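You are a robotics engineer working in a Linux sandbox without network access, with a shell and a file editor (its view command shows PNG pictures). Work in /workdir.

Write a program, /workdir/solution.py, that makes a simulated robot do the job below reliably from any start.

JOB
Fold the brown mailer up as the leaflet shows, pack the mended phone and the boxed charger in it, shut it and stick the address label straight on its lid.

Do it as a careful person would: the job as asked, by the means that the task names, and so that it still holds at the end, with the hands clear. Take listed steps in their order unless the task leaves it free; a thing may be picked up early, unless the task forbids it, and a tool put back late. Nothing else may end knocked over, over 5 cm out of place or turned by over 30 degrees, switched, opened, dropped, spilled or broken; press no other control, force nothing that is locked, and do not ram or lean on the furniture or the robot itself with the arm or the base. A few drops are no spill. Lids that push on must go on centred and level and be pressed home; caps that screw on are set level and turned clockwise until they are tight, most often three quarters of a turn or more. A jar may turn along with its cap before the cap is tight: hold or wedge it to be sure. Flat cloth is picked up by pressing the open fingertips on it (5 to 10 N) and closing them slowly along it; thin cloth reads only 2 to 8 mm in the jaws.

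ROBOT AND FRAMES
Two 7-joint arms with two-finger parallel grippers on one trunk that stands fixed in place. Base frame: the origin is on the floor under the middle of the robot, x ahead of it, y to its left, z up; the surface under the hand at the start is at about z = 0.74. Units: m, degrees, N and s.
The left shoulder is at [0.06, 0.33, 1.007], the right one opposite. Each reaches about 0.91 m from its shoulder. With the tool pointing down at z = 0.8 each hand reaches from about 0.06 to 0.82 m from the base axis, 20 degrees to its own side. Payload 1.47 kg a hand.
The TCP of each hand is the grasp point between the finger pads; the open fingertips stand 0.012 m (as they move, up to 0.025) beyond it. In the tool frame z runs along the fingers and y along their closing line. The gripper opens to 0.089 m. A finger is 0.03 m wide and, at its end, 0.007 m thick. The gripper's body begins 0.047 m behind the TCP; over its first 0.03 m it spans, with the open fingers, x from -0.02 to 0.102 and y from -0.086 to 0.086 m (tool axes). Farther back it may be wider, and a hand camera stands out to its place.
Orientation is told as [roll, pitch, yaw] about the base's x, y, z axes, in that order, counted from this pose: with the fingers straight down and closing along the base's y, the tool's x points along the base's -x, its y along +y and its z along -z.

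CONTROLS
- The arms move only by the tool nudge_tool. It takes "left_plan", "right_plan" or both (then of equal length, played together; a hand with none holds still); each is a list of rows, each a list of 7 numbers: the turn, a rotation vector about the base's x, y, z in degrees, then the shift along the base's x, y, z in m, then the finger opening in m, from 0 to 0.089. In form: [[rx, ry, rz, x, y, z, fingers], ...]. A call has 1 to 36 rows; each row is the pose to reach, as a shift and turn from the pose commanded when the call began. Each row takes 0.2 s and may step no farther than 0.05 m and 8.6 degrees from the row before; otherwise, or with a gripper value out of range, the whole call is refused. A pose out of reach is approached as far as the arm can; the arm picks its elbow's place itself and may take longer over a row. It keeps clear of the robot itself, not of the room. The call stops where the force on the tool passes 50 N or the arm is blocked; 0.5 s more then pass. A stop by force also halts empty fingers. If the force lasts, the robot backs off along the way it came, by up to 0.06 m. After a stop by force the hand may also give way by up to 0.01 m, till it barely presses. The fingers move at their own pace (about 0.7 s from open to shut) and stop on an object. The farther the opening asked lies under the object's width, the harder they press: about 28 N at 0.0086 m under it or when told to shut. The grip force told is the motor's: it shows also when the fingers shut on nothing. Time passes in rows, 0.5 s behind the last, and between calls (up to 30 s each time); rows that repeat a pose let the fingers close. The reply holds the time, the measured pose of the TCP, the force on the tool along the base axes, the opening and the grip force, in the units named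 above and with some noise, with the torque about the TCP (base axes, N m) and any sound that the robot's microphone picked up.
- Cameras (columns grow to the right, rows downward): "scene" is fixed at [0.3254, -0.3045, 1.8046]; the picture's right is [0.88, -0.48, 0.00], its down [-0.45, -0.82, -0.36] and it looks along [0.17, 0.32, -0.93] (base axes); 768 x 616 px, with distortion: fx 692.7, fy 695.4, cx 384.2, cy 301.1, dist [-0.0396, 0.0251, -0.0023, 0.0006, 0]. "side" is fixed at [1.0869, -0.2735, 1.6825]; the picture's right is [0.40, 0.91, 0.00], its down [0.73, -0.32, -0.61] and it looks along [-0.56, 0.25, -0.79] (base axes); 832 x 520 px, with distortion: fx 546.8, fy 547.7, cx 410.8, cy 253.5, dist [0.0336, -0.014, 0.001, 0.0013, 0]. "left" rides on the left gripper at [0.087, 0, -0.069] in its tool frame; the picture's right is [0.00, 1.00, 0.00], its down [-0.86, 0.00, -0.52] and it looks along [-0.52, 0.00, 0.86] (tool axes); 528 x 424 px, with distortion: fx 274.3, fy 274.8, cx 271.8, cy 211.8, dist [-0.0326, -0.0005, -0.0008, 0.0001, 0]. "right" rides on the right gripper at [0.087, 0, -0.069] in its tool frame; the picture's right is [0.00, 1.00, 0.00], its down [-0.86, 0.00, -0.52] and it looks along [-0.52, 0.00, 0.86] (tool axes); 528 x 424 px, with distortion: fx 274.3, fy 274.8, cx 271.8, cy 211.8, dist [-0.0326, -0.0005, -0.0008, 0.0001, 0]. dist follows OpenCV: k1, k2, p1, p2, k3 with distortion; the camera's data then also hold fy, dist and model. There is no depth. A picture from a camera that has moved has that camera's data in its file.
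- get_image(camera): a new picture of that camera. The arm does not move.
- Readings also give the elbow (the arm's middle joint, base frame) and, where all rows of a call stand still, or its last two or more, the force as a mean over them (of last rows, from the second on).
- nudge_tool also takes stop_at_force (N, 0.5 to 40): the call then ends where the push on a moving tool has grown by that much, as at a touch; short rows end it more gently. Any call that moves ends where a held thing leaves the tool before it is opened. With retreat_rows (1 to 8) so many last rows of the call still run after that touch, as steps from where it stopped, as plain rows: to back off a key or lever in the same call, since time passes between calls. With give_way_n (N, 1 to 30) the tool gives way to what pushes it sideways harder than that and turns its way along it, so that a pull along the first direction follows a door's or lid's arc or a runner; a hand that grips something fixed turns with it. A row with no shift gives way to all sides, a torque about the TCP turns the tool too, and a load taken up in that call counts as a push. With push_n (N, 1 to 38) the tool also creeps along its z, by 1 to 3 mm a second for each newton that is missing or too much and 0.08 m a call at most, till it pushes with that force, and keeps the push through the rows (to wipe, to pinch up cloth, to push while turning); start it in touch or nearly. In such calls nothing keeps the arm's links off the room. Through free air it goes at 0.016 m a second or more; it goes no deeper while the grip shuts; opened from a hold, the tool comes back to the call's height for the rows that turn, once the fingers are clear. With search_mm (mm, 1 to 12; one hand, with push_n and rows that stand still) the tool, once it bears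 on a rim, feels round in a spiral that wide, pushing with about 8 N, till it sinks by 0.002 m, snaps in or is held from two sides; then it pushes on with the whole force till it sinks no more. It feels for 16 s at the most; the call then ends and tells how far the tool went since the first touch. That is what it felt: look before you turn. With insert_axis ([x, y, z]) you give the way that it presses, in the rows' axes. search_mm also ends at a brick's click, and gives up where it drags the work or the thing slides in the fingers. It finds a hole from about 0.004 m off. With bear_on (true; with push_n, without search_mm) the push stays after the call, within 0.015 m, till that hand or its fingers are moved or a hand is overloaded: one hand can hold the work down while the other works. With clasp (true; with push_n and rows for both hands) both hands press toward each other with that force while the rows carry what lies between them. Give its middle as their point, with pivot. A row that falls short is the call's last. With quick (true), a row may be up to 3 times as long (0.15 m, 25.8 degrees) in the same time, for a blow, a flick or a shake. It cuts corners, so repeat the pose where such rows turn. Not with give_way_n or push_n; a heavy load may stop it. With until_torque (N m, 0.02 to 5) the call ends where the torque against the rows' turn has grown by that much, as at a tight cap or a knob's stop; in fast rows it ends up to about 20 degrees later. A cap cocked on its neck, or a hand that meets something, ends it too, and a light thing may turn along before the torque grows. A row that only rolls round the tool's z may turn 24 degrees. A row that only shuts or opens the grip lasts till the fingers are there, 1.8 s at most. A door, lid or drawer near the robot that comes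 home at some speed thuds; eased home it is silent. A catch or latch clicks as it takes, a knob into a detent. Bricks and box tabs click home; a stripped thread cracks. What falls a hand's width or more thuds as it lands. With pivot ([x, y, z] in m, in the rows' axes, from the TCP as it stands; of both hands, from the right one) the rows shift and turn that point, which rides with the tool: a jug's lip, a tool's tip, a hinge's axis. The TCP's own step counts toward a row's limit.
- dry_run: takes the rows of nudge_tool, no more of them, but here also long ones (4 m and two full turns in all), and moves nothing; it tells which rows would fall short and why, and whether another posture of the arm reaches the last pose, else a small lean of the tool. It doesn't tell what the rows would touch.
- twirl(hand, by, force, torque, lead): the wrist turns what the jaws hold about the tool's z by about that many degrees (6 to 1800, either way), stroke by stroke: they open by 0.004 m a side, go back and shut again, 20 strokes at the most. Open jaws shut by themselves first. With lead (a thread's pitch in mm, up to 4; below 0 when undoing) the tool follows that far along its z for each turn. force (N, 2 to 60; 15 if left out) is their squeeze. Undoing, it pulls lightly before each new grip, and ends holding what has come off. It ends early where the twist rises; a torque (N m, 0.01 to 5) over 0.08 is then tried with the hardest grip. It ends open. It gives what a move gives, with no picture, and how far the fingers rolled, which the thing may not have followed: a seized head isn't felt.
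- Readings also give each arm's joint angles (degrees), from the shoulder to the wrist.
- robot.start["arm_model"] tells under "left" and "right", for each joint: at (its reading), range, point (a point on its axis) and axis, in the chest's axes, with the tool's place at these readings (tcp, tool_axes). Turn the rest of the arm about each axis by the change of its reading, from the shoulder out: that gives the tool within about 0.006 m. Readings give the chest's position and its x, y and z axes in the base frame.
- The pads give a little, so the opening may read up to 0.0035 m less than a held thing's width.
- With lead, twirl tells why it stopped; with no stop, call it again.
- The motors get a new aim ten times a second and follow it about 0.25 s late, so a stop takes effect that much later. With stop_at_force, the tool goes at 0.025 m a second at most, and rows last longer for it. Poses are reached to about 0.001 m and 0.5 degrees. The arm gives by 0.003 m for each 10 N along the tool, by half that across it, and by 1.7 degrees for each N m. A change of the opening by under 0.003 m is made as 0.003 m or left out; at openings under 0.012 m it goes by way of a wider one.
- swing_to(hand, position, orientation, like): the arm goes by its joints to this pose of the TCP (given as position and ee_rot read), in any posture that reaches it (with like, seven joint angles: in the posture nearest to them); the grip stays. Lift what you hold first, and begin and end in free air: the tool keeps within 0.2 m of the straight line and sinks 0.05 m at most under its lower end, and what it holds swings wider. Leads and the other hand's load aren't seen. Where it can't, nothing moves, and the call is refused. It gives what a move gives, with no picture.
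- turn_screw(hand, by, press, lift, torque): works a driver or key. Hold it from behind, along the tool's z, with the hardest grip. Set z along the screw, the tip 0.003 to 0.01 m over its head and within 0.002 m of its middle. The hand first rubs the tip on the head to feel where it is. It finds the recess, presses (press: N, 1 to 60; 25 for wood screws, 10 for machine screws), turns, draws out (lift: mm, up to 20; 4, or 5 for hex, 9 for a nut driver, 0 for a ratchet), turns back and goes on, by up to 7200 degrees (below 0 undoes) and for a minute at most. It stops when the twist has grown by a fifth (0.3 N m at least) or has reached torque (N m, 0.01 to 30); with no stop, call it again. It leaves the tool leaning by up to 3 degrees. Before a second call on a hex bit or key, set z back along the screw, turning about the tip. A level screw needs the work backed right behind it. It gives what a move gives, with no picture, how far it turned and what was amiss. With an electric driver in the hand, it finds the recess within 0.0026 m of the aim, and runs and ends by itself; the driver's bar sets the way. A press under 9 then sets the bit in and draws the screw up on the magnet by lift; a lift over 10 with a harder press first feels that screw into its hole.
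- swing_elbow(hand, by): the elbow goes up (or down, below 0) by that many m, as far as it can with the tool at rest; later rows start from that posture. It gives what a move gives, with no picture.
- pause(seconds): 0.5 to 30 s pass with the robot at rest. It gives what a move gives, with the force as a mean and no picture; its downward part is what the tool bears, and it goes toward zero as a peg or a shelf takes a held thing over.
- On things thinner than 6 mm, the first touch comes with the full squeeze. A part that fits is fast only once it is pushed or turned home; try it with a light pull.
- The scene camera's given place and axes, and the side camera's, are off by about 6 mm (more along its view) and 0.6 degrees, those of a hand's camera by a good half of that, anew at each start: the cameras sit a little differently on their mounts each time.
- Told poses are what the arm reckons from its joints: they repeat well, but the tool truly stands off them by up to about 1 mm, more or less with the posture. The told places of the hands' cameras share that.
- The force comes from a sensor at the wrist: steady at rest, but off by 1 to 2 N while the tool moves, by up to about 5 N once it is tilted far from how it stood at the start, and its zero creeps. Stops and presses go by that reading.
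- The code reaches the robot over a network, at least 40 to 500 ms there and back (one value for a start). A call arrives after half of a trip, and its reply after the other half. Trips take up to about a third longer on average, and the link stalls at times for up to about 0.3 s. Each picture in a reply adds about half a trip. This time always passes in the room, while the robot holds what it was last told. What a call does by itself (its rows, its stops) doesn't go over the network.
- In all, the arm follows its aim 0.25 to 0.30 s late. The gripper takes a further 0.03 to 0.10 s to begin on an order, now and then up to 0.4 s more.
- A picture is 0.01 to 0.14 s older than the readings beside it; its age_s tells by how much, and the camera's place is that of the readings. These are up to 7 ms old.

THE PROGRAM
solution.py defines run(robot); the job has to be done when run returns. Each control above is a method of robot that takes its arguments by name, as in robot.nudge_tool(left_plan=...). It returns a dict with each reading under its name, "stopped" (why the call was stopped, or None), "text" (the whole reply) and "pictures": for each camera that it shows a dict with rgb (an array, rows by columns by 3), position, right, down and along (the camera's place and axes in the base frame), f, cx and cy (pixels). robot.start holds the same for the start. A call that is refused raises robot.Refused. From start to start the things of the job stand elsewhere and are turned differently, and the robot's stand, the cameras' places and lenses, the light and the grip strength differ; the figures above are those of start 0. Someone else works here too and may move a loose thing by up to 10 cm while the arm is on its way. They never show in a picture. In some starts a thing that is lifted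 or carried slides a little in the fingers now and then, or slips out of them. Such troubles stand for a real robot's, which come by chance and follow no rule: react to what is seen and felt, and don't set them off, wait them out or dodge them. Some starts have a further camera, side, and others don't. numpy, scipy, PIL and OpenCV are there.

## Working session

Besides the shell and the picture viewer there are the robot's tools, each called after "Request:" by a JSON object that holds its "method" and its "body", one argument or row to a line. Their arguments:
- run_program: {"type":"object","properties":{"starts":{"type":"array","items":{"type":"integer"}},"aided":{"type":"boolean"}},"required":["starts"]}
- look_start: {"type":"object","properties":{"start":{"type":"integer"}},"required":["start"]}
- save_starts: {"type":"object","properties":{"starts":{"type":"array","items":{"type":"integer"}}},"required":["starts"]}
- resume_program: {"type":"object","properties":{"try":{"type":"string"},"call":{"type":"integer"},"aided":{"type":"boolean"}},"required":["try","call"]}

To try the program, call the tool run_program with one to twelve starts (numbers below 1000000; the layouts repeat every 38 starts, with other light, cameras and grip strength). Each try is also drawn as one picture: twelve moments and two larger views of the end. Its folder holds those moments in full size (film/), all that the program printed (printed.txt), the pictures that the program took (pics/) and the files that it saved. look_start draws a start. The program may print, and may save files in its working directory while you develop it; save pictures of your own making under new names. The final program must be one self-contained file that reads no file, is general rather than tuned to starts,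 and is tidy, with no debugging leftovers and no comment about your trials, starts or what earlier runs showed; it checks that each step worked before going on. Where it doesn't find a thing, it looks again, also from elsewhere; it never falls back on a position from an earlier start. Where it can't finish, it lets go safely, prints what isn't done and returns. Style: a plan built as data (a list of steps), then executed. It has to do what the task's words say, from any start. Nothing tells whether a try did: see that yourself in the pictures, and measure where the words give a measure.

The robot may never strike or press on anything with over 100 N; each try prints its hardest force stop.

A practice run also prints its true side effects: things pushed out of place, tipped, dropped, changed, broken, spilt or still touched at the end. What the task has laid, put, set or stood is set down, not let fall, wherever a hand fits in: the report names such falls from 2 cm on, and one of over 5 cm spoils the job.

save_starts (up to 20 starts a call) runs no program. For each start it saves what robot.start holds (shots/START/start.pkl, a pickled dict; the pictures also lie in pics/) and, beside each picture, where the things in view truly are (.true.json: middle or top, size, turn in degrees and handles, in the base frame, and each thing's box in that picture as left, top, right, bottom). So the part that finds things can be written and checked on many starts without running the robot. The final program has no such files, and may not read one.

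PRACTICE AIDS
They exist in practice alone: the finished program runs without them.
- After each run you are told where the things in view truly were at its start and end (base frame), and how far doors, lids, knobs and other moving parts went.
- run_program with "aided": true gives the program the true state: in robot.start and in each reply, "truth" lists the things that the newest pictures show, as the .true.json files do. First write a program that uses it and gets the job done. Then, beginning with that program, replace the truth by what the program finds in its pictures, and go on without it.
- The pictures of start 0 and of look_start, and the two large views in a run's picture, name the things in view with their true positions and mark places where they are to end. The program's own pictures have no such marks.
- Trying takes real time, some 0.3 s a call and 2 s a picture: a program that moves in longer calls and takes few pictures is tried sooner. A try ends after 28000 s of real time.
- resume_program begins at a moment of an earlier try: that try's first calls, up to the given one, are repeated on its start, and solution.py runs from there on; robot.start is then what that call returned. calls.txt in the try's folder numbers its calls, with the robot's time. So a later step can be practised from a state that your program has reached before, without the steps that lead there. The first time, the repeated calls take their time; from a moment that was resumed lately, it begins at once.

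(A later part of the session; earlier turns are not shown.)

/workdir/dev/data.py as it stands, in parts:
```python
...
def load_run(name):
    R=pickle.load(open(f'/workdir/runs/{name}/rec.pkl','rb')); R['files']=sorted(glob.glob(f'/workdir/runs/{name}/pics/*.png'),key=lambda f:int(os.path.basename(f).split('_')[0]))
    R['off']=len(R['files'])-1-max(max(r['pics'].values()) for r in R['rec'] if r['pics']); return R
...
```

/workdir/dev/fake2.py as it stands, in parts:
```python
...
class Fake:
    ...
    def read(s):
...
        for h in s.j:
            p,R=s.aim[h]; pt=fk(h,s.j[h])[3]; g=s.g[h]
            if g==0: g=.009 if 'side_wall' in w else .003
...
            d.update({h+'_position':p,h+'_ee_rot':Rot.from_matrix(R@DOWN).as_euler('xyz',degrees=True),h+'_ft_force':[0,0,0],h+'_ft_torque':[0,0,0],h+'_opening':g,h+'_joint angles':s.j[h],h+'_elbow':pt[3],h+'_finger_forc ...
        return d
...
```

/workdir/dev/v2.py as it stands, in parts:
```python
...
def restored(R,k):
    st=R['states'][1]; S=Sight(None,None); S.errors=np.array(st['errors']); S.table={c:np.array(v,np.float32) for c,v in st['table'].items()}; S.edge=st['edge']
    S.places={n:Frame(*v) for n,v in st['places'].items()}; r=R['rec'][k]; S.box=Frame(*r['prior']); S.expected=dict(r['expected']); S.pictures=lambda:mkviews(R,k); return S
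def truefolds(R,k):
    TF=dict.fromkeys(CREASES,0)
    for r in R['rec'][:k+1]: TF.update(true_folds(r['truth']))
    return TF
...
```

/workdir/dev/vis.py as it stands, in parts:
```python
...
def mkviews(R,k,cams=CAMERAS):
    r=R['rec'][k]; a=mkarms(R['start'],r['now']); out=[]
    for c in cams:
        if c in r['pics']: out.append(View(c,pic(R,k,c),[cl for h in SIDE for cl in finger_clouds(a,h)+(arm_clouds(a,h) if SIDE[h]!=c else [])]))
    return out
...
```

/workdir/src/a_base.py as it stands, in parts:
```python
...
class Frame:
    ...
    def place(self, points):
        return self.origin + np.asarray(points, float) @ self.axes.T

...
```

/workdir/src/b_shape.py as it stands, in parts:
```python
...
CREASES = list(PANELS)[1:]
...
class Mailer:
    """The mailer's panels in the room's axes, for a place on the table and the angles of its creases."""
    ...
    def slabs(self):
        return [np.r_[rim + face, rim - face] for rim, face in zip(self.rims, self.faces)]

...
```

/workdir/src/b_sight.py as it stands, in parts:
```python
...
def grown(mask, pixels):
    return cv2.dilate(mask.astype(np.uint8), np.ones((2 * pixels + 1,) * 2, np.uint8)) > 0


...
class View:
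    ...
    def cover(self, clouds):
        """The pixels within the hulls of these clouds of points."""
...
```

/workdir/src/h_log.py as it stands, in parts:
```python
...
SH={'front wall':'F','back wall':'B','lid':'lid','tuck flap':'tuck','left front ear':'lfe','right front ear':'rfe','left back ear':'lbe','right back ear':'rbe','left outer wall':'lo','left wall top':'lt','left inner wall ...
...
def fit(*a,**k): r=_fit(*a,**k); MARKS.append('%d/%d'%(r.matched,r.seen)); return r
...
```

```bash
cd /workdir; cat runs/086_start43/log.txt | cut -c1-260 | tail -60
```

```text
   note[roll_side]: ['heard: click']
      lock  | l -13 124 8 F-5 -3 24 o88.9 | r -52 -56 38 F1 2 9 o3.1
      lock  | l -13 124 7 F-7 -3 28 o88.9 | r -52 -56 38 F1 2 9 o3.1
 36  379s track [] 231/250  493 -24 0.0 e(-0.3 -1.1 -0.1) TILT2 F=89 B=87 lfe=89 rfe=86 rbe=79 ro=31  | l -11 201 200 F-0 -0 -0 o88.9 | r -53 -56 37 F0 1 9 o2.7
== roll the right wall down and lock it @261
 37  384s track [take_side_wall] 228/238  491 -25 -0.3 e(0.4 -0.3 -0.1) lfe=89 rfe=86 lo=90 lt=92 li=87 ro=31  | l -8 200 200 F0 -0 -0 o39.8 | r -7 -200 200 F0 -0 0 o26.1
 38  390s track [take_side_wall] 145/147  492 -26 0.0 e(-0.2 0.1 -0.2) F=89 B=87 lfe=90 lbe=90 lo=90 lt=92 li=88  | l 1 90 36 F-2 1 9 o9.7 | r -8 -199 200 F0 -0 0 o26.1
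      first push  | l 1 90 36 F-2 1 10 o9.7 | r 7 -85 40 F0 -2 5 o19.1
      squeezed  | l 2 90 36 F-1 2 8 o9.7 | r 6 -84 64 F1 -2 -0 o62.8
      dragged  | l 3 92 36 F-0 4 9 o9.7 | r 8 -76 28 F1 -7 4 o59.3
 39  418s note [roll_side]  second push 493 -26 -0.3 e(-1.8 -0.2 0.1) lfe=90 rfe=90 lbe=90 rbe=90 lo=90 lt=92 li=88 ro=90 rt=58 ri=105  | l 3 90 36 F-1 2 10 o9.7 | r 6 -86 38 F1 -0 2 o17.2
      lock  | l 1 88 36 F-2 -1 10 o9.7 | r -11 -125 13 F3 6 12 o89.3
   note[roll_side]: ['heard: click']
      lock  | l 1 87 36 F-1 -2 8 o9.7 | r -12 -125 9 F0 5 17 o89.3
      lock  | l 1 87 36 F-1 -2 7 o9.7 | r -12 -125 8 F-3 4 25 o88.9
      lock  | l 1 87 36 F-0 -2 7 o9.7 | r -12 -125 8 F-5 2 30 o88.9
 40  432s track [] 234/254  491 -29 -1.0 e(0.3 1.0 0.7) F=89 B=89 lfe=89 lbe=89 lo=90 lt=93 li=88  | l 1 89 36 F-2 -1 8 o9.7 | r -10 -199 200 F1 0 0 o88.9
== set the box where there is room @296
 41  444s track [carry/take_front_wall] 207/210  491 -26 -0.6 e(-2.9 0.4 0.3) F=89 lfe=89 lbe=89 lo=90 lt=91 li=88 ro=90 rt=93 ri=86  | l -6 198 200 F0 -0 -0 o35.5 | r 8 -203 200 F1 -0 0 o0.0
 42  449s track [carry/take_front_wall] 161/264 210/227  489 -27 -0.4 e(-1.3 1.1 0.1) TILT2 F=89 B=89 lo=90 lt=91 li=88 ro=90 rt=93 ri=86  | l -51 58 36 F-1 1 6 o2.7 | r 9 -202 200 F0 -0 0 o0.0
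 43  456s track [carry_box/carry] 250/256  504 -25 0.0 e(0.6 0.3 0.3) F=89 lo=90 lt=91 li=88 ro=90 rt=93 ri=86  | l -8 200 201 F0 0 -0 o26.1 | r -10 -204 200 F1 -0 0 o0.0
== fold the left wing @318
 44  464s track [take_front_wall] 331/351  504 -25 0.0 e(-0.1 0.1 0.3) F=89 rfe=89 lo=90 lt=91 li=88 ro=90 rt=93 ri=86  | l -9 200 200 F-0 -0 -0 o26.1 | r -9 -200 200 F0 -0 0 o0.0
 45  470s track [take_front_wall] 264/335 264/335  506 -24 0.4 e(-0.7 1.2 -0.0) TILT2 F=89 B=89 lfe=89 rfe=89 lo=90 lt=91 li=88 ro=90 rt=93 ri=86  | l -11 198 200 F0 0 -0 o26.1 | r -52 -60 36 F-2 -1 8 o2.7
 46  483s track [] 290/354  508 -24 0.0 e(-0.4 1.7 0.6) TILT3 F=90 B=91 lfe=89 rfe=90 li=89 ro=90 rt=93 ri=87 lw=32/94  | l -1 171 200 F0 -0 -0 o39.8 | r -53 -60 36 F0 -1 6 o2.7
== fold the right wing @337
 47  489s track [take_front_wall] 441/481  504 -25 0.3 e(-0.1 0.2 -0.3) lfe=89 rfe=89 lo=90 lt=91 li=89 ro=90 rt=92 ri=87 lw=32/94  | l -8 202 200 F-0 -0 -0 o32.8 | r -4 -199 200 F0 0 0 o30.0
 48  495s track [take_front_wall] 311/350  507 -26 0.0 e(-0.2 -0.5 -0.0) TILT3 F=90 B=91 lfe=89 rfe=89 lo=90 lt=90 li=89 ri=87 lw=32/94  | l -53 59 36 F-1 0 5 o2.7 | r -7 -196 200 F0 -0 -0 o30.0
 49  508s track [] 258/288  508 -25 0.0 e(-0.7 -0.2 -0.1) TILT2 F=89 B=89 lfe=89 rfe=89 lo=90 lt=90 li=90 ri=87 lw=32/94 rw=93  | l -52 59 36 F-0 0 6 o2.7 | r -0 -171 200 F0 -0 -0 o39.4
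== fold the tuck flap @359
 50  524s track [] 268/300 243/289  508 -26 0.0 e(-0.5 0.1 0.1) TILT2 F=89 B=89 lid=-46/-36 lfe=89 rfe=89 lbe=89 lo=90 lt=90 li=90 rt=92 ri=88 lw=32/91  | l -52 59 36 F-0 0 5 o2.7 | r 19 -199 220 F0 -0 0 o30.0
== pack the phone @369
 51  530s find [pack] s0.72 phone [687.0, -281.0, 229.0] e(-1.0 -0.5 -0.3) true [0.687, -0.282, 0.754] y139.0 t0 z[0.746, 0.762] 505 -25 0.3 e(2.4 -1.3 -0.2) tuck=54 lfe=89 lbe=89 rbe=89 lo=90 lt=90 li=90 ro=90 rt=92 ri=88 lw=32 rw=93  | l -20 230 171 F-0 -0 0
 52  537s find [pack/hover_over] s0.68 phone [689.0, -282.0, 229.0] e(-1.0 1.2 0.1) true [0.687, -0.282, 0.754] y139.0 t0 z[0.746, 0.762] 505 -25 0.3 e(2.4 -1.3 -0.2) lid=-45 lbe=89 rbe=89 lo=90 lt=90 li=90 ro=90 rt=92 ri=88 lw=32 rw=93  | l -20 230 171 F-0 -0
 53  545s track [pack] 311/356  505 -25 0.2 e(0.8 -1.0 0.8) F=89 B=89 rfe=89 rbe=89 lo=90 lt=90 ro=90 rt=92 ri=88 lw=32/90 rw=93  | l -14 230 171 F-0 -1 -0 o88.9 | r -26 -180 41 F1 -0 -2 o58.1
   note[pack/set_down]: ["stopped in row 5 (right hand): the force on the tool changed by as much as was asked; the commanded pose now lies on the row's line, as far along as the tool got"]
 54  555s find [pack] s0.51 phone [506.0, -26.0, -89.0] e(-0.2 0.2 -0.5) true [0.506, -0.026, 0.751] y-178.0 t0 z[0.743, 0.759] 507 -25 1.0 e(-0.5 -0.5 0.1) F=89 B=89 lid=-44 tuck=54 rfe=89 lt=89 li=90 rt=91 ri=88 lw=32 rw=93  | l -14 230 171 F-0 -0 -0 o88.9 |
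== pack the charger @396
 55  558s find [pack] s0.74 charger [765.0, -194.0, 139.0] e(-0.7 -0.8 0.2) true [0.764, -0.194, 0.756] y139.0 t0 z[0.746, 0.766] 507 -25 0.6 e(-0.8 -0.8 0.4) lid=-44 lfe=89 rfe=89 rbe=89 lo=90 lt=89 li=90 ro=90 rt=91 ri=88 lw=32 rw=93  | l -20 231 170 F-0 -1 
 56  564s find [pack/hover_over] s0.77 charger [765.0, -195.0, 139.0] e(-1.4 -0.1 0.1) true [0.764, -0.194, 0.756] y139.0 t0 z[0.746, 0.766] 507 -25 1.0 e(-0.9 -0.4 0.1) B=89 lid=-44 tuck=54 rbe=89 lo=90 lt=89 li=90 rt=91 lw=32 rw=93  | l -20 231 170 F0 -0 -0 
 57  573s track [pack] 285/338  507 -25 0.6 e(0.1 0.1 0.4) F=89 B=89 rfe=89 rbe=89 lo=90 lt=89 ro=90 rt=91 ri=88 lw=32/91 rw=93  | l -21 230 170 F0 -0 -0 o88.9 | r -26 -181 44 F1 -0 -1 o35.9
   note[pack/set_down]: ["stopped in row 6 (right hand): the force on the tool changed by as much as was asked; the commanded pose now lies on the row's line, as far along as the tool got"]
 58  583s find [pack] s0.77 charger [507.0, -24.0, 91.0] e(-0.1 0.1 -0.1) true [0.507, -0.024, 0.769] y91.0 t0 z[0.759, 0.779] 507 -25 1.0 e(-0.0 0.2 0.0) F=89 B=89 lid=-44 tuck=54 lfe=89 lo=90 lt=89 li=90 rt=91 ri=88 lw=32 rw=93  | l -21 230 170 F0 -0 -0 o88.
== shut the lid @420
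 59  586s track [shut_lid] 428/478  507 -25 0.6 e(-0.3 0.1 0.2) lfe=89 rfe=89 rbe=89 lo=90 lt=89 li=90 ro=90 rt=91 ri=88 lw=32/91 rw=93  | l -21 230 170 F0 -0 -0 o88.9 | r -25 -199 170 F0 -0 0 o44.1
 60  612s track [] 356/418  504 -25 1.6 e(-0.5 0.6 0.0) F=89 B=91 lid=88 tuck=91 lfe=89 rfe=89 lbe=89 rbe=90 lo=90 lt=95/88 li=84/91 ro=90 rt=91 ri=88 lw=-26/93 rw=93  | l 91 170 136 F-0 0 -0 o0.0 | r 1 -171 170 F0 -0 0 o69.4
== lay the label on the lid @437
 61  614s find [lay_label] s0.67 s0.67 label [671.0, 382.0, 35.0] e(-0.5 1.2 0.2) true [0.672, 0.381, 0.815] y-55.0 t0 z[0.815, 0.816] 504 -25 1.6 e(-0.5 0.6 0.0) F=89 B=91 lid=88 tuck=91 lo=90 lt=95 ro=90 rt=91 ri=88 lw=-26 rw=93  | l 21 200 190 F-0 -1 -1 o0.
      style 0 40 [ 20.  22.   0. 120.  95. -39.  36.] [ 64.  25.   0. 115. 104. -46.  35.]  | l 21 200 190 F0 -0 -0 o0.0 | r 53 -189 172 F0 -1 -0 o0.0
 62  619s find [lay_label/peel_label] s0.74 s0.75 label [671.0, 380.0, 35.0] e(-1.3 -0.3 0.1) true [0.672, 0.381, 0.815] y-55.0 t0 z[0.815, 0.816] 504 -25 1.0 e(-0.8 0.7 0.6) F=89 B=91 lid=88 tuck=91 lt=95 ro=90 rt=91 ri=88 lw=-26 rw=93  | l 132 392 160 F-0 -0
 63  630s find [lay_label/peel_label] s0.54 s0.23 s0.08 label None  true [0.646, 0.362, 0.89] y-55.0 t32 z[0.876, 0.904] 504 -25 1.0 e(-0.8 0.7 0.6) F=89 B=91 lid=88 tuck=91 lt=95 ro=90 rt=91 ri=88 lw=-26 rw=93  | l 132 390 160 F0 -0 -0 o0.4 | r 53 -190 172 F0
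 64  633s track [lay_label] 327/397  504 -25 1.6 e(-0.8 0.6 -0.1) F=89 B=91 lid=88 tuck=91 lfe=89 lo=90 lt=95/88 li=84/91 ro=90 rt=91 ri=88 lw=-26/93 rw=93  | l -10 18 160 F0 0 -0 o0.4 | r 54 -190 172 F0 -1 -0 o0.0
 65  636s note [lay_label]  near label [0.512, -0.024, 0.82] y-88.0 t41 504 -25 1.6 e(-0.8 0.6 -0.1) F=89 B=91 lid=88 tuck=91 lfe=89 lo=90 lt=95 li=84 ro=90 rt=91 ri=88 lw=-26 rw=93  | l -4 18 92 F0 -0 0 o0.4 | r 54 -189 172 F0 -1 -0 o0.0
 66  643s note [lay_label]  pressed label [0.509, -0.025, 0.809] y-88.0 t0 504 -26 1.6 e(-0.8 0.8 -0.1) F=89 B=91 lid=89 tuck=90 lfe=89 lo=90 lt=95 li=84 ro=90 rt=91 ri=88 lw=-26 rw=93  | l -10 18 71 F0 1 4 o0.4 | r 12 -22 67 F-5 -4 14 o0.0
 67  648s note [lay_label]  withdrawn label [0.509, -0.024, 0.805] y-88.0 t0 504 -26 1.8 e(-1.0 0.8 -0.3) F=89 B=90 lid=90 tuck=90 lfe=89 lo=90 lt=95 li=84 ro=90 rt=91 ri=88 lw=-26 rw=93  | l -36 18 170 F0 -0 0 o14.0 | r 13 -22 67 F-1 -2 15 o0.0
 68  654s find [lay_label] s0.43 s0.08 s0.68 label [508.0, -24.0, 2.0] e(-0.5 0.0 -0.1) true [0.509, -0.024, 0.805] y-88.0 t0 z[0.804, 0.806] 504 -26 1.8 e(-1.0 0.8 -0.3) F=89 B=90 lid=90 tuck=90 lfe=89 lo=90 lt=95 li=84 ro=90 rt=91 ri=88 lw=-26 rw=93  | l -10
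== press the label down @474
 69  684s track [press_label] 265/314  510 -22 1.6 e(-0.2 1.2 0.1) F=89 B=90 lid=90 tuck=89 lo=90 lt=95/88 ro=90 rt=91 ri=88 lw=-26/93 rw=93  | l -16 197 200 F-0 -0 -0 o14.0 | r -8 -154 150 F1 -0 -0 o0.0
 70  684s find [press_label] s0.43 s0.09 s0.68 label [515.0, -21.0, 2.0] e(0.0 -0.0 -0.4) true [0.515, -0.021, 0.804] y-88.0 t0 z[0.804, 0.805] 510 -22 1.6 e(-0.2 1.2 0.1) F=89 B=90 lid=90 tuck=89 lo=90 lt=95 ro=90 rt=91 ri=88 lw=-26 rw=93  | l -16 197 200 F-0
real 1868.3964092731476
```

```bash
cd /workdir; cat dev/data.py; cat dev/t_like.py; cat dev/t_o.py; cat dev/fake2.py
```

```text
import pickle,glob,json,numpy as np,cv2,os
def load_run(name):
    R=pickle.load(open(f'/workdir/runs/{name}/rec.pkl','rb')); R['files']=sorted(glob.glob(f'/workdir/runs/{name}/pics/*.png'),key=lambda f:int(os.path.basename(f).split('_')[0]))
    R['off']=len(R['files'])-1-max(max(r['pics'].values()) for r in R['rec'] if r['pics']); return R
def pic(R,k,cam):
    f=R['files'][R['rec'][k]['pics'][cam]+R['off']]; assert cam in f,(f,cam)
    d=json.load(open(f[:-4]+'.json')); d={a:(np.array(b) if isinstance(b,list) else b) for a,b in d.items()}
    d['rgb']=cv2.imread(f)[:,:,::-1].copy(); d['file']=f; return d
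def sheet(ims,n,w,out='/workdir/dev/m.png'):
    o=[]
    for t,im in ims:
        im=cv2.resize(np.ascontiguousarray(im[:,:,::-1]),(w,int(w*.8)),interpolation=cv2.INTER_AREA); cv2.putText(im,str(t),(3,14),0,.45,(0,255,255),1); o.append(im)
    o+=[o[0]*0]*(-len(o)%n); cv2.imwrite(out,np.vstack([np.hstack(o[i:i+n]) for i in range(0,len(o),n)]))
exec(open('/workdir/dev/vis.py').read())
def wrongs(views, frame, before, after, shares=(1,.75,.55,.4,0)):
    out=[]
    for sh in shares:
        folds={n: before[n]+sh*(after[n]-before[n]) for n in CREASES}; w=[]
        for view in views:
            pixel = np.linalg.norm(frame.place(50 * Z) - view.eye) / view.f
            mask, margin = view.cover(Mailer(frame, folds).slabs()), 1 + round(2.5 / pixel)
            w.append(pixel ** 2 * np.sum(view.plain & ((view.card > 0.7) & ~grown(mask, margin) | (view.card < 0.3) & ~grown(~mask, margin))))
        out.append(sum(w))
    return (np.array(out)-out[0]).round().astype(int)[1:],int(out[0])
for run,upto in (('084_start50',36),('084_start54',40),('084_start49',40),('084_start60',40),('083_start0',40),('083_start1',40)):
    R=load_run(run); S=Sight(None,None)
    S.survey([v for k in range(5) if R['rec'][k]['kind']=='survey' or k==4 for v in mkviews(R,k)]); exp=dict.fromkeys(CREASES,0); TF=dict(exp); last=None
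    for k,r in enumerate(R['rec'][:upto]):
        if r['kind']!='track' or 'brown mailer' not in r['truth']: continue
        TF.update(true_folds(r['truth'])); folds=dict(r['folds'])
        if folds:
            if folds.get('back wall')==76: folds={'back wall':78,'left back ear':-10,'right back ear':-10}
            if 'right front ear' in folds or 'left front ear' in folds and len(folds)==1: folds['front wall']=71
            if any('back ear' in n for n in folds) and len(folds)==1: folds['back wall']=71
            hoped={**exp,**folds}; n=list(folds)[0]
            V=S.read(mkviews(R,k)); f=fit(V,true_frame(r['truth']),hoped,S.errors)
            V0=S.read(mkviews(R,last)); f0=fit(V0,true_frame(R['rec'][last]['truth']),hoped,S.errors)
            print(run[-7:],k,SH[n],'true %.0f fit %.0f'%(TF[n],f.folds[n]),'done',*wrongs(V,f.frame,exp,hoped),' undone',*wrongs(V0,f0.frame,exp,hoped))
            exp=hoped
        last=k
exec(open('/workdir/dev/v2.py').read())
ims=[]
for run,k in (('086_start58',56),('086_start50',58),('086_start50',21)):
    R=load_run(run); S=restored(R,k); V=S.read(mkviews(R,k)); hoped={**S.expected,**R['rec'][k]['folds']}; f=fit(V,S.box,hoped,S.errors)
    for v in V:
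        im=diffim(v,f.frame,hoped)
        if v.camera=='scene': c=v.project(f.frame.origin)[0].astype(int); im=im[max(0,c[1]-120):c[1]+120,max(0,c[0]-150):c[0]+150]
        ims.append((f'{run[-7:]} {k}',im))
sheet(ims,3,528)
"""offline kinematic + clearance check of solution.py on layouts: fake2.py 0 5 ..."""
import sys,io,contextlib,traceback; sys.path.insert(0,'/workdir/dev')
from kin import *
G={'__name__':'sol','FAKE':1}; exec(''.join(open('/workdir/src/'+f).read() for f in('a_base.py','b_shape.py','b_sight.py','c_steps.py','h_log.py')),G)
DOWN=G['DOWN']; Frame=G['Frame']
def hull(g):
    P=[(x,y*(g/2+6),24) for x in(-15,15) for y in(-1,1)]+[(x,y*(52+g*.38),-38) for x in(-15,15) for y in(-1,1)]+[(x,y,z) for x in(-20,38) for y in(-52,0,52) for z in(-49,-90)]
    P+=[(x,y,z) for x in(70,110) for y in(-20,20) for z in(-69,-104)]+[(-62,y,z) for y in(-25,25) for z in(-84,-126)]+[(x,y,z) for x,y in((45,0),(-45,0),(0,45),(0,-45)) for z in(-140,-200,-250)]
    return np.array(P,float)
def where():
    st=[f for f in traceback.extract_stack() if f.filename=='<string>' and f.name not in('move','go','settle','press','lift','swing','travel','run','_run','attempt','<module>','bear','hold')]
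    return '/'.join('%s:%d'%(f.name,f.lineno) for f in st[-2:])
class Fake:
    class Refused(Exception): pass
    def __init__(s,n):
        s.start=start(5); s.j={h:np.array(s.start[h+'_joint angles'],float) for h in('left','right')}; s.g={h:0.0887 for h in s.j}; s.t=0; s.n=n
        s.aim={h:fk(h,s.j[h])[:2] for h in s.j}; s.seen={}; s.start.update(s.read())
    def warn(s,k,val,msg=''):
        w=(where(),k)
        if w not in s.seen or val>s.seen[w][0]: s.seen[w]=(val,msg)
    def read(s):
        d={'stopped':None,'text':'clock heard: click','clock':s.t}; w=where()
        for h in s.j:
            p,R=s.aim[h]; pt=fk(h,s.j[h])[3]; g=s.g[h]
            if g==0: g=.009 if 'side_wall' in w else .003
            if ('pack' in w or 'carried' in w) and g<.06: g+=.012
            d.update({h+'_position':p,h+'_ee_rot':Rot.from_matrix(R@DOWN).as_euler('xyz',degrees=True),h+'_ft_force':[0,0,0],h+'_ft_torque':[0,0,0],h+'_opening':g,h+'_joint angles':s.j[h],h+'_elbow':pt[3],h+'_finger_force':0})
        return d
    def check(s,h,e,swing=False):
        j=s.j[h]; p,M,_,pt=fk(h,j); js=h[0]+str(j.round().astype(int))
        if e>.002: s.warn('reach',1000*e,js)
        if j[3]>171: s.warn('J4',j[3],js)
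        if abs(j[6])>170: s.warn('J7',abs(j[6]),js)
        if h=='left' and pt[3:7,1].max()>max(.43,s.sight.T['address label']['centre'][1]+.12): s.warn('wall',1000*pt[3:7,1].max(),js)
        W=1000*p+hull(1000*s.g[h])@M.T; w=where()
        for k,(F,half,top) in enumerate(s.sight.obstacles()):
            if (('pack' in w or 'carried' in w) and top<30) or ('label' in w and top>70 and h=='left' and not swing): continue
            L=F.local(W); d=np.maximum((np.abs(L[:,:2])-half).max(1),L[:,2]-top).min()
            if d<3: s.warn('hit%d'%top,-d,h)
        o='left' if h=='right' else 'right'; O=1000*s.aim[o][0]+hull(1000*s.g[o])@s.aim[o][1].T
        d=np.linalg.norm(W[:,None]-O,axis=2).min()
        if d<(40 if swing else 22) and not('stand_' in w and not swing) and 'roll_side' not in w: s.warn('other',-d,h)
        if swing:
            u,v,z=s.sight.box.local(W).T
            if ((z<80)&(u>-115)&(abs(v)<200)).any(): s.warn('swing low',-z.min(),h)
            if s.sight.folds['back wall']>60 and s.sight.folds['lid']<60 and ((z<225)&(u>40)&(abs(v)<145)&(u<130)).any(): s.warn('swing lid',0,h)
    def nudge_tool(s,left_plan=None,right_plan=None,**kw):
        plans={h:p for h,p in(('left',left_plan),('right',right_plan)) if p}; base=dict(s.aim)
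        for i in range(len(left_plan or right_plan)):
            for h,plan in plans.items():
                p0,R0=base[h]; r=plan[i]; p=p0+r[3:6]; R=Rot.from_rotvec(np.radians(r[:3])).as_matrix()@R0; last=s.aim[h]
                if np.linalg.norm(p-last[0])>.05 or np.linalg.norm(G['turn_between'](R,last[1]))>8.6: s.warn('STEP',0)
                s.j[h],e=ik(h,p,R,s.j[h],12); s.aim[h]=p,R; s.g[h]=r[6]; s.check(h,e)
        s.t+=.2*len(left_plan or right_plan)+.8
        return s.read()
    def swing_to(s,hand,position,orientation,like):
        h=hand; R=Rot.from_euler('xyz',orientation,degrees=True).as_matrix()@DOWN; j0=s.j[h]
        j1,e=ik(h,np.array(position),R,like)
        if V: print('   swing',where(),h,j0.round(),j1.round(),file=sys.stderr)
        for t in np.linspace(0,1,16): s.j[h]=j0+(j1-j0)*t; s.check(h,e,True)
        s.aim[h]=np.array(position),R; s.t+=1+np.abs(j1-j0).max()/55
        return s.read()
EDGES={0:330,1:380,2:430,3:330,4:430,5:430,6:380,7:280,8:430,9:280,10:330,11:380,12:480,13:380,14:380,15:430,16:330,17:480,18:280,19:380,20:280,21:280,22:280,23:430,24:380,25:280,26:330,27:430,28:280,29:380,30:280,31:380,32:330,33:430,34:330,35:330,36:380,37:380}
class Sight(G['_Sight']):
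    def __init__(s,robot,arms):
        super().__init__(robot,arms); s.T=T=truth(robot.n); s.box=G['true_frame'](T); s.edge=EDGES[robot.n]; robot.sight=s; s.trail=[]; s.labelled=0
        p,c=[1000*np.array(T[n]['centre']) for n in('mended phone','boxed charger')]; b=p+(c-p)*55/117; L=G['true_thing'](T,'label')[0]
        s.places=dict(board=Frame(b[0],b[1],T['mended phone']['yaw']),feeder=Frame(*L.place((47,0,0))[:2],L.yaw),phone=G['true_thing'](T,'phone')[0],charger=G['true_thing'](T,'charger')[0]); s.L=L
    def pictures(s,*a): return []
    def survey(s,v): pass
    def obstacles(s): return [o for o,n in zip(super().obstacles(),s.places) if n!='label' and not s.in_mailer(o[0])]
    def find(s,name):
        if name=='label':
            s.labelled+=1; s.places['label']=s.L if s.labelled<3 else s.box
            if s.labelled==3: return None
        return s.places[name]
    def track(s,folds):
        s.folds={**s.folds,**folds}; w=where()
        if not s.trail or s.trail[-1]!=(round(s.box.x),round(s.box.y)): s.trail.append((round(s.box.x),round(s.box.y)))
        return True
G['Sight']=Sight
_rw=G['roomy_way']
def rw(job,a,b):
    w=_rw(job,a,b); c=max(G['crowding'](job,f,G['FLAT_BLANK'],0) for f in w)
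    if c>0: job.robot.warn('drag brush',c)
    return w
G['roomy_way']=rw
ALL={}; V='-v' in sys.argv
for n in [int(x) for x in sys.argv[1:] if x!='-v']:
    f=Fake(n); out=io.StringIO()
    with contextlib.redirect_stdout(out): G['run'](f)
    bad=[l for l in out.getvalue().split('\n') if l and not l.endswith((': done','askew.'))][:1]
    print('style',n,f.sight.trail[-4:],[t[6:26] for t in G['G_STYLES'][-2:]])
    if V or bad: print('== layout',n,'edge',f.sight.edge,'time %.0f'%f.t,f.sight.trail,bad)
    for (w,k),(v,m) in f.seen.items():
        if k=='J4' and v<175 or k=='other' and v<(-15 if 'label' in w else -25): continue
        ALL.setdefault((w,k),[]).append('%d:%.0f'%(n,v)+(' '+m if V else ''))
for k,v in sorted(ALL.items()): print(*k,' '.join(v))
```

```bash
cd /workdir; cat > dev/t_like2.py <<'EOF'
exec(open('/workdir/dev/v2.py').read())
def mismatch(views, found):
    area=0
    for view in views:
        pixel = np.linalg.norm(found.frame.place(50 * Z) - view.eye) / view.f
        mask, margin = view.cover(Mailer(found.frame, found.folds).slabs()), 1 + round(2.5 / pixel)
        area+=pixel ** 2 * np.sum(view.plain & ((view.card > 0.7) & ~grown(mask, margin) | (view.card < 0.3) & ~grown(~mask, margin)))
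    return area
def wr(S,V,box,before,after,n):
    F=[fit(V,box,{k:before[k]+sh*(after[k]-before[k]) for k in CREASES},S.errors) for sh in (1,.7,.4,0)]
    w=np.array([mismatch(V,f) for f in F]); return '%4d '%w[0]+' '.join('%5d(%3d)'%(a-w[0],f.folds[n]) for a,f in zip(w,F))
for run in sys.argv[1:]:
    R=load_run(run); exp=dict.fromkeys(CREASES,0); last=None; done=set()
    for k,r in enumerate(R['rec']):
        if r['kind']!='track': continue
        folds=dict(r['folds'])
        if folds and str(folds) not in done:
            done.add(str(folds))
            if 'tuck flap' in folds and folds['lid']<0: folds={'lid':-45,'tuck flap':55}
            S=restored(R,k); TF=truefolds(R,k); hoped={**exp,**folds}; n=list(folds)[-1 if 'left wall top' in folds or 'right wall top' in folds else 0]
            t=time.time(); a=wr(S,S.read(mkviews(R,k)),S.box,exp,hoped,n); t=time.time()-t
            S0=restored(R,last); b=wr(S0,S0.read(mkviews(R,last)),S0.box,exp,hoped,n)
            print(run[-2:],k,'%4s true %3.0f'%(SH[n],TF[n]),'done',a,'| undone',b,'%.1fs'%t,flush=True)
            exp=hoped
        last=k
EOF
(python3 dev/t_like2.py 086_start43 086_start50 > /tmp/l1 2>&1 &  python3 dev/t_like2.py 086_start54 086_start58 > /tmp/l2 2>&1; wait); cat /tmp/l1 /tmp/l2
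```

```text
43 12    B true  35 done  109     0( 34)     0( 33)     0( 33)  2650( -6) | undone 5735     0( 18)  -123( 17) -5592(  0) -5591(  0) 0.3s
43 14    B true  80 done  113     0( 81)    11( 80) 38232( 50) 47080( 42) | undone 39337     0( 76) -17771( 58) -39305( 36) -39305( 35) 0.3s
43 17    F true  77 done   88     0( 76)  9590( 53)  9577( 30)  9583(  0) | undone 8318     0( 76) -3782( 59) -7999( 29) -8186(  0) 0.3s
43 23  rfe true  86 done  131     0( 85)     0( 59)     0( 34)     0(  0) | undone   84     0( 85)     0( 59)     0( 34)     0(  0) 0.3s
43 24  rbe true  79 done  172     0( 78)    31( 51)   115( 34)  2664(-10) | undone 2713     0( 78)   -38( 51)  -878( 27) -2581(-11) 0.3s
43 25   ro true   0 done   66     0( 38)     0( 37)     0( 36)  2012(  0) | undone  254     0( 34)   -79( 23)   -82( 13)   -81(  0) 0.3s
43 28  lfe true  87 done  166     0( 85)     0( 59)     0( 34)     0(  0) | undone  104     0( 85)     0( 59)     0( 34)     0(  0) 0.2s
43 29  lbe true  76 done  265     0( 78)    41( 51)   353( 32)  2999(-10) | undone  255     0( 78)   -13( 51)    13( 24)   -88(-11) 0.3s
43 30   lo true   0 done  100     0( 38)     0( 37)     0( 36)    69(  0) | undone  415     0( 33)  -119( 23)  -150( 12)  -149(  0) 0.2s
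43 33    F true  87 done   30     0( 87)     0( 86)    15( 84)   179( 72) | undone   16     0( 87)     0( 82)     0( 77)     0( 71) 0.3s
43 34    B true  81 done   20     0( 81)     0( 81)     0( 81)     0( 81) | undone 9873     0( 83) -9842( 70) -9842( 70) -9842( 69) 0.3s
43 36   li true 110 done   16     0( 91)     1( 63)  2934( 36) 18238(  0) | undone 9073     0( 91) -1797( 63) -3209( 36) -9053(  0) 0.3s
43 40   ri true 105 done  341     0( 91)     8( 63)  3769( 36) 15251(  0) | undone 12267     0( 91)  -135( 63) -3556( 36) -12221(  0) 0.2s
43 46   lw true  32 done   82     0( 94)   183( 65)    30( 36)  1446(  0) | undone    0     0( 93)   267( 64)   107( 37)     0(  0) 0.2s
43 49   rw true  93 done  772     0( 93)     0( 74)    -1( 38)  1201(  0) | undone  522     0( 93)     0( 75)     0( 37)    -7(  0) 0.2s
43 50  lid true -46 done 1531     0(-42)   104(-33)   470(-25) 15286(  0) | undone 16149     0(-41) -4388(-29) -5498(-21) -15376(  0) 0.2s
43 60  lid true  88 done 3446     0( 90)  1054( 42)  3671(  7) 20951(-45) | undone 27299     0( 90)  7781( 51)  2766(  9) -13442(-41) 0.3s
50 9    B true  36 done   92     0( 35)     0( 35)     0( 34)  4465( -6) | undone 6205     0( 25)  -414( 22) -5817(  0) -5817(  0) 0.3s
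50 11    B true  81 done   56     0( 81)     2( 81) 40363( 49) 49303( 42) | undone 48259     0( 76) -17982( 62) -48137( 36) -48137( 35) 0.3s
50 14    F true  77 done   15     0( 77)  9512( 53)  9572( 30)  9525(  0) | undone 6863     0( 75) -1132( 58) -6698( 29) -6814(  0) 0.3s
50 20  rfe true  88 done   22     0( 85)     0( 59)     0( 34)     0(  0) | undone   15     0( 85)     0( 59)     0( 34)     0(  0) 0.2s
50 21  rbe true  79 done   12     0( 78)     3( 52)    77( 32)  2513(-10) | undone 2757     0( 78)   -30( 51) -1036( 25) -2735(-11) 0.2s
50 23   ro true   0 done   33     0( 39)     0( 38)     0( 38)  2444(  0) | undone  129     0( 33)   -88( 23)   -89( 12)   -89(  0) 0.2s
50 26  lfe true  87 done   22     0( 85)     0( 59)     0( 34)     0(  0) | undone   21     0( 85)     0( 59)     0( 34)     0(  0) 0.2s
50 27  lbe true  77 done   31     0( 78)    87( 51)   412( 34)  3263(-10) | undone 3007     0( 78)   -20( 51) -2174( 15) -2985(-11) 0.2s
50 28   lo true   0 done   36     0( 39)     0( 38)     0( 38)  2311(  0) | undone  164     0( 33)  -123( 23)  -132( 12)  -132(  0) 0.2s
50 31    F true  87 done   59     0( 87)   102( 82)   230( 77)   265( 73) | undone   62     0( 87)     0( 82)     0( 77)     0( 71) 0.2s
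50 32    B true  82 done   55     0( 82)     0( 82)     0( 82)     0( 82) | undone 23300     0( 84) -23241( 67) -23241( 67) -23241( 67) 0.3s
50 34   li true 118 done   10     0( 91)     0( 63)  2233( 36) 16821(  0) | undone 14621     0( 91) -1916( 63) -3365( 36) -14565(  0) 0.2s
50 38   ri true 105 done    0     0( 91)     0( 63)  2154( 36) 17811(  0) | undone 16048     0( 91) -2161( 63) -3204( 36) -16048(  0) 0.2s
50 44   lw true  35 done  183     0( 92)    47( 66)  -122( 37)  1355(  0) | undone   42     0( 91)   109( 65)    16( 37)    -1(  0) 0.3s
50 47   rw true  94 done  627     0( 92)    24( 65)     9( 37)  1076(  0) | undone  485     0( 92)    25( 66)     0( 36)    36(  0) 0.3s
50 48  lid true -46 done 1744     0(-41)   -47(-31)   152(-20)  5129(  0) | undone 22944     0(-45) -11507(-27) -13222(-18) -22316(  0) 0.2s
50 58  lid true  85 done 3598     0( 91) -1475( 43)   149( 14) 21359(-43) | undone 34631     0( 91)  3513( 51)  1176(  9) -20349(-40) 0.2s
54 11    B true  34 done  101     0( 33)     0( 33)     0( 32)  1585(  5) | undone 68774     0( 26) -61912( 22) -68655(  0) -68656(  0) 0.3s
54 13    B true  80 done   99     0( 80)    13( 80) 42344( 44) 45176( 41) | undone 35730     0( 78) -12707( 61) -35607( 35) -35607( 34) 0.2s
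54 16    F true  74 done  109     0( 74)  8910( 53)  9636( 30)  9615(  0) | undone 7882     0( 81) -6663( 59) -7595( 29) -7784(  0) 0.3s
54 22  rfe true  83 done   36     0( 85)     0( 59)     0( 34)     0(  0) | undone   21     0( 85)     0( 59)     0( 34)     0(  0) 0.3s
54 23  rbe true  78 done   26     0( 78)    69( 51)   284( 33)  2946(-10) | undone 2713     0( 78)   -13( 51) -1042( 25) -2677(-10) 0.3s
54 24   ro true   0 done   63     0( 39)     0( 38)  2221( 15)  3299(  0) | undone   80     0( 34)   -50( 22)   -52( 14)   -53(  0) 0.3s
54 30  lfe true  83 done   84     0( 85)     0( 59)     0( 34)     0(  0) | undone  119     0( 85)     0( 59)     0( 34)     0(  0) 0.2s
54 31  lbe true  76 done   79     0( 78)   104( 52)   645( 30)  2987(-10) | undone  342     0( 78)   -65( 51)   -91( 23)  -258(-11) 0.3s
54 32   lo true   0 done   82     0( 38)     0( 36)     0( 35)     1(  0) | undone  226     0( 33)   -80( 22)  -104( 12)  -147(  0) 0.2s
54 35    F true  87 done  100     0( 87)     0( 87)     0( 87)     0( 87) | undone    5     0( 87)     0( 82)     0( 77)     0( 71) 0.3s
54 36    B true  81 done   38     0( 82)     0( 81)     0( 81)     0( 81) | undone 9330     0( 84) -9229( 69) -9229( 68) -9229( 68) 0.3s
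54 38   li true 123 done   45     0( 91)    -2( 63)  1952( 37) 19959(  0) | undone 8225     0( 91)    -7( 63) -1825( 36) -8187(  0) 0.3s
54 42   ri true 107 done  101     0( 91)   174( 63)  2402( 36) 17103(  0) | undone 13018     0( 91)    -3( 63) -2217( 36) -13009(  0) 0.2s
54 48   lw true  92 done   23     0( 93)   488( 65)   722( 37)  1678(  0) | undone   65     0( 96)   525( 65)   382( 33)   -54(  0) 0.2s
54 51   rw true  93 done   11     0( 93)     0( 68)   450( 37)  2286(  0) | undone  429     0( 92)   -13( 68)    10( 37)  -283(  0) 0.2s
54 52  lid true -46 done  164     0(-43)     0(-33)   178(-20)  2998(  0) | undone 17545     0(-43) -17248(-22) -17515(-11) -17533(  0) 0.2s
58 12    B true  35 done  189     0( 34)     0( 33)     2( 33)  1963(  6) | undone 47516     0( 24) -41329( 16) -47362(  0) -47362(  0) 0.3s
58 14    B true  81 done   98     0( 80)    17( 79) 13817( 66) 38343( 45) | undone 46052     0( 84) -25109( 59) -45918( 36) -45918( 35) 0.3s
58 17    F true  75 done  131     0( 75)  8882( 53)  9501( 30)  9509(  0) | undone 13567     0( 80) -7959( 59) -13421( 28) -13498(  0) 0.3s
58 23  rfe true  78 done   80     0( 85)     0( 59)     0( 34)     0(  0) | undone   19     0( 85)     0( 59)     0( 34)     0(  0) 0.3s
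58 24  rbe true  78 done   66     0( 79)   137( 52)   520( 30)  3042(-10) | undone 3429     0( 78)  -169( 51) -1145( 28) -3348(-12) 0.3s
58 25   ro true   0 done   65     0( 38)     0( 37)     0( 36)  2716(  1) | undone  139     0( 33)   -65( 22)   -73( 12)   -73(  0) 0.3s
58 31  lfe true  80 done   54     0( 85)     0( 59)     0( 34)     0(  0) | undone  116     0( 85)     0( 59)     0( 34)     0(  0) 0.2s
58 32  lbe true  78 done   42     0( 79)   112( 50)   419( 33)  3117(-10) | undone 3738     0( 78)  -220( 50) -1772( 25) -3684(-12) 0.2s
58 33   lo true   0 done   63     0( 37)     0( 36)     0( 34)  1490(  3) | undone   62     0( 33)    -8( 23)   -20( 13)   -20(  0) 0.2s
58 39    F true  87 done   98     0( 88)     0( 88)     0( 88)     0( 87) | undone   74     0( 85)     0( 85)     0( 84)     0( 84) 0.2s
58 40    B true  82 done   33     0( 81)     0( 81)     0( 81)     1( 81) | undone 16293     0( 82) -16195( 70) -16195( 70) -16195( 70) 0.3s
58 42   li true 112 done   21     0( 91)     0( 63)  3170( 37) 19878(  0) | undone 13037     0( 91)   -85( 63)  -917( 36) -13003(  0) 0.2s
58 46   ri true  88 done    6     0( 91)     1( 63)  2848( 36) 21415(  0) | undone 19608     0( 91)   -71( 63) -4890( 36) -19591(  0) 0.3s
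58 52   lw true  93 done   11     0( 95)   642( 65)   995( 37)  2537(  0) | undone  803     0( 96)   163( 65)  -109( 36)  -768(  0) 0.3s
58 55   rw true  93 done   36     0( 93)    62( 74)   874( 37)  2917(  0) | undone 1068     0( 92)   -72( 74)  -398( 36) -1057(  0) 0.3s
58 56  lid true -46 done   20     0(-44)     0(-32)   157(-18)  6970(  0) | undone 15651     0(-45) -15409(-26) -15581(-13) -15614( -1) 0.3s
```

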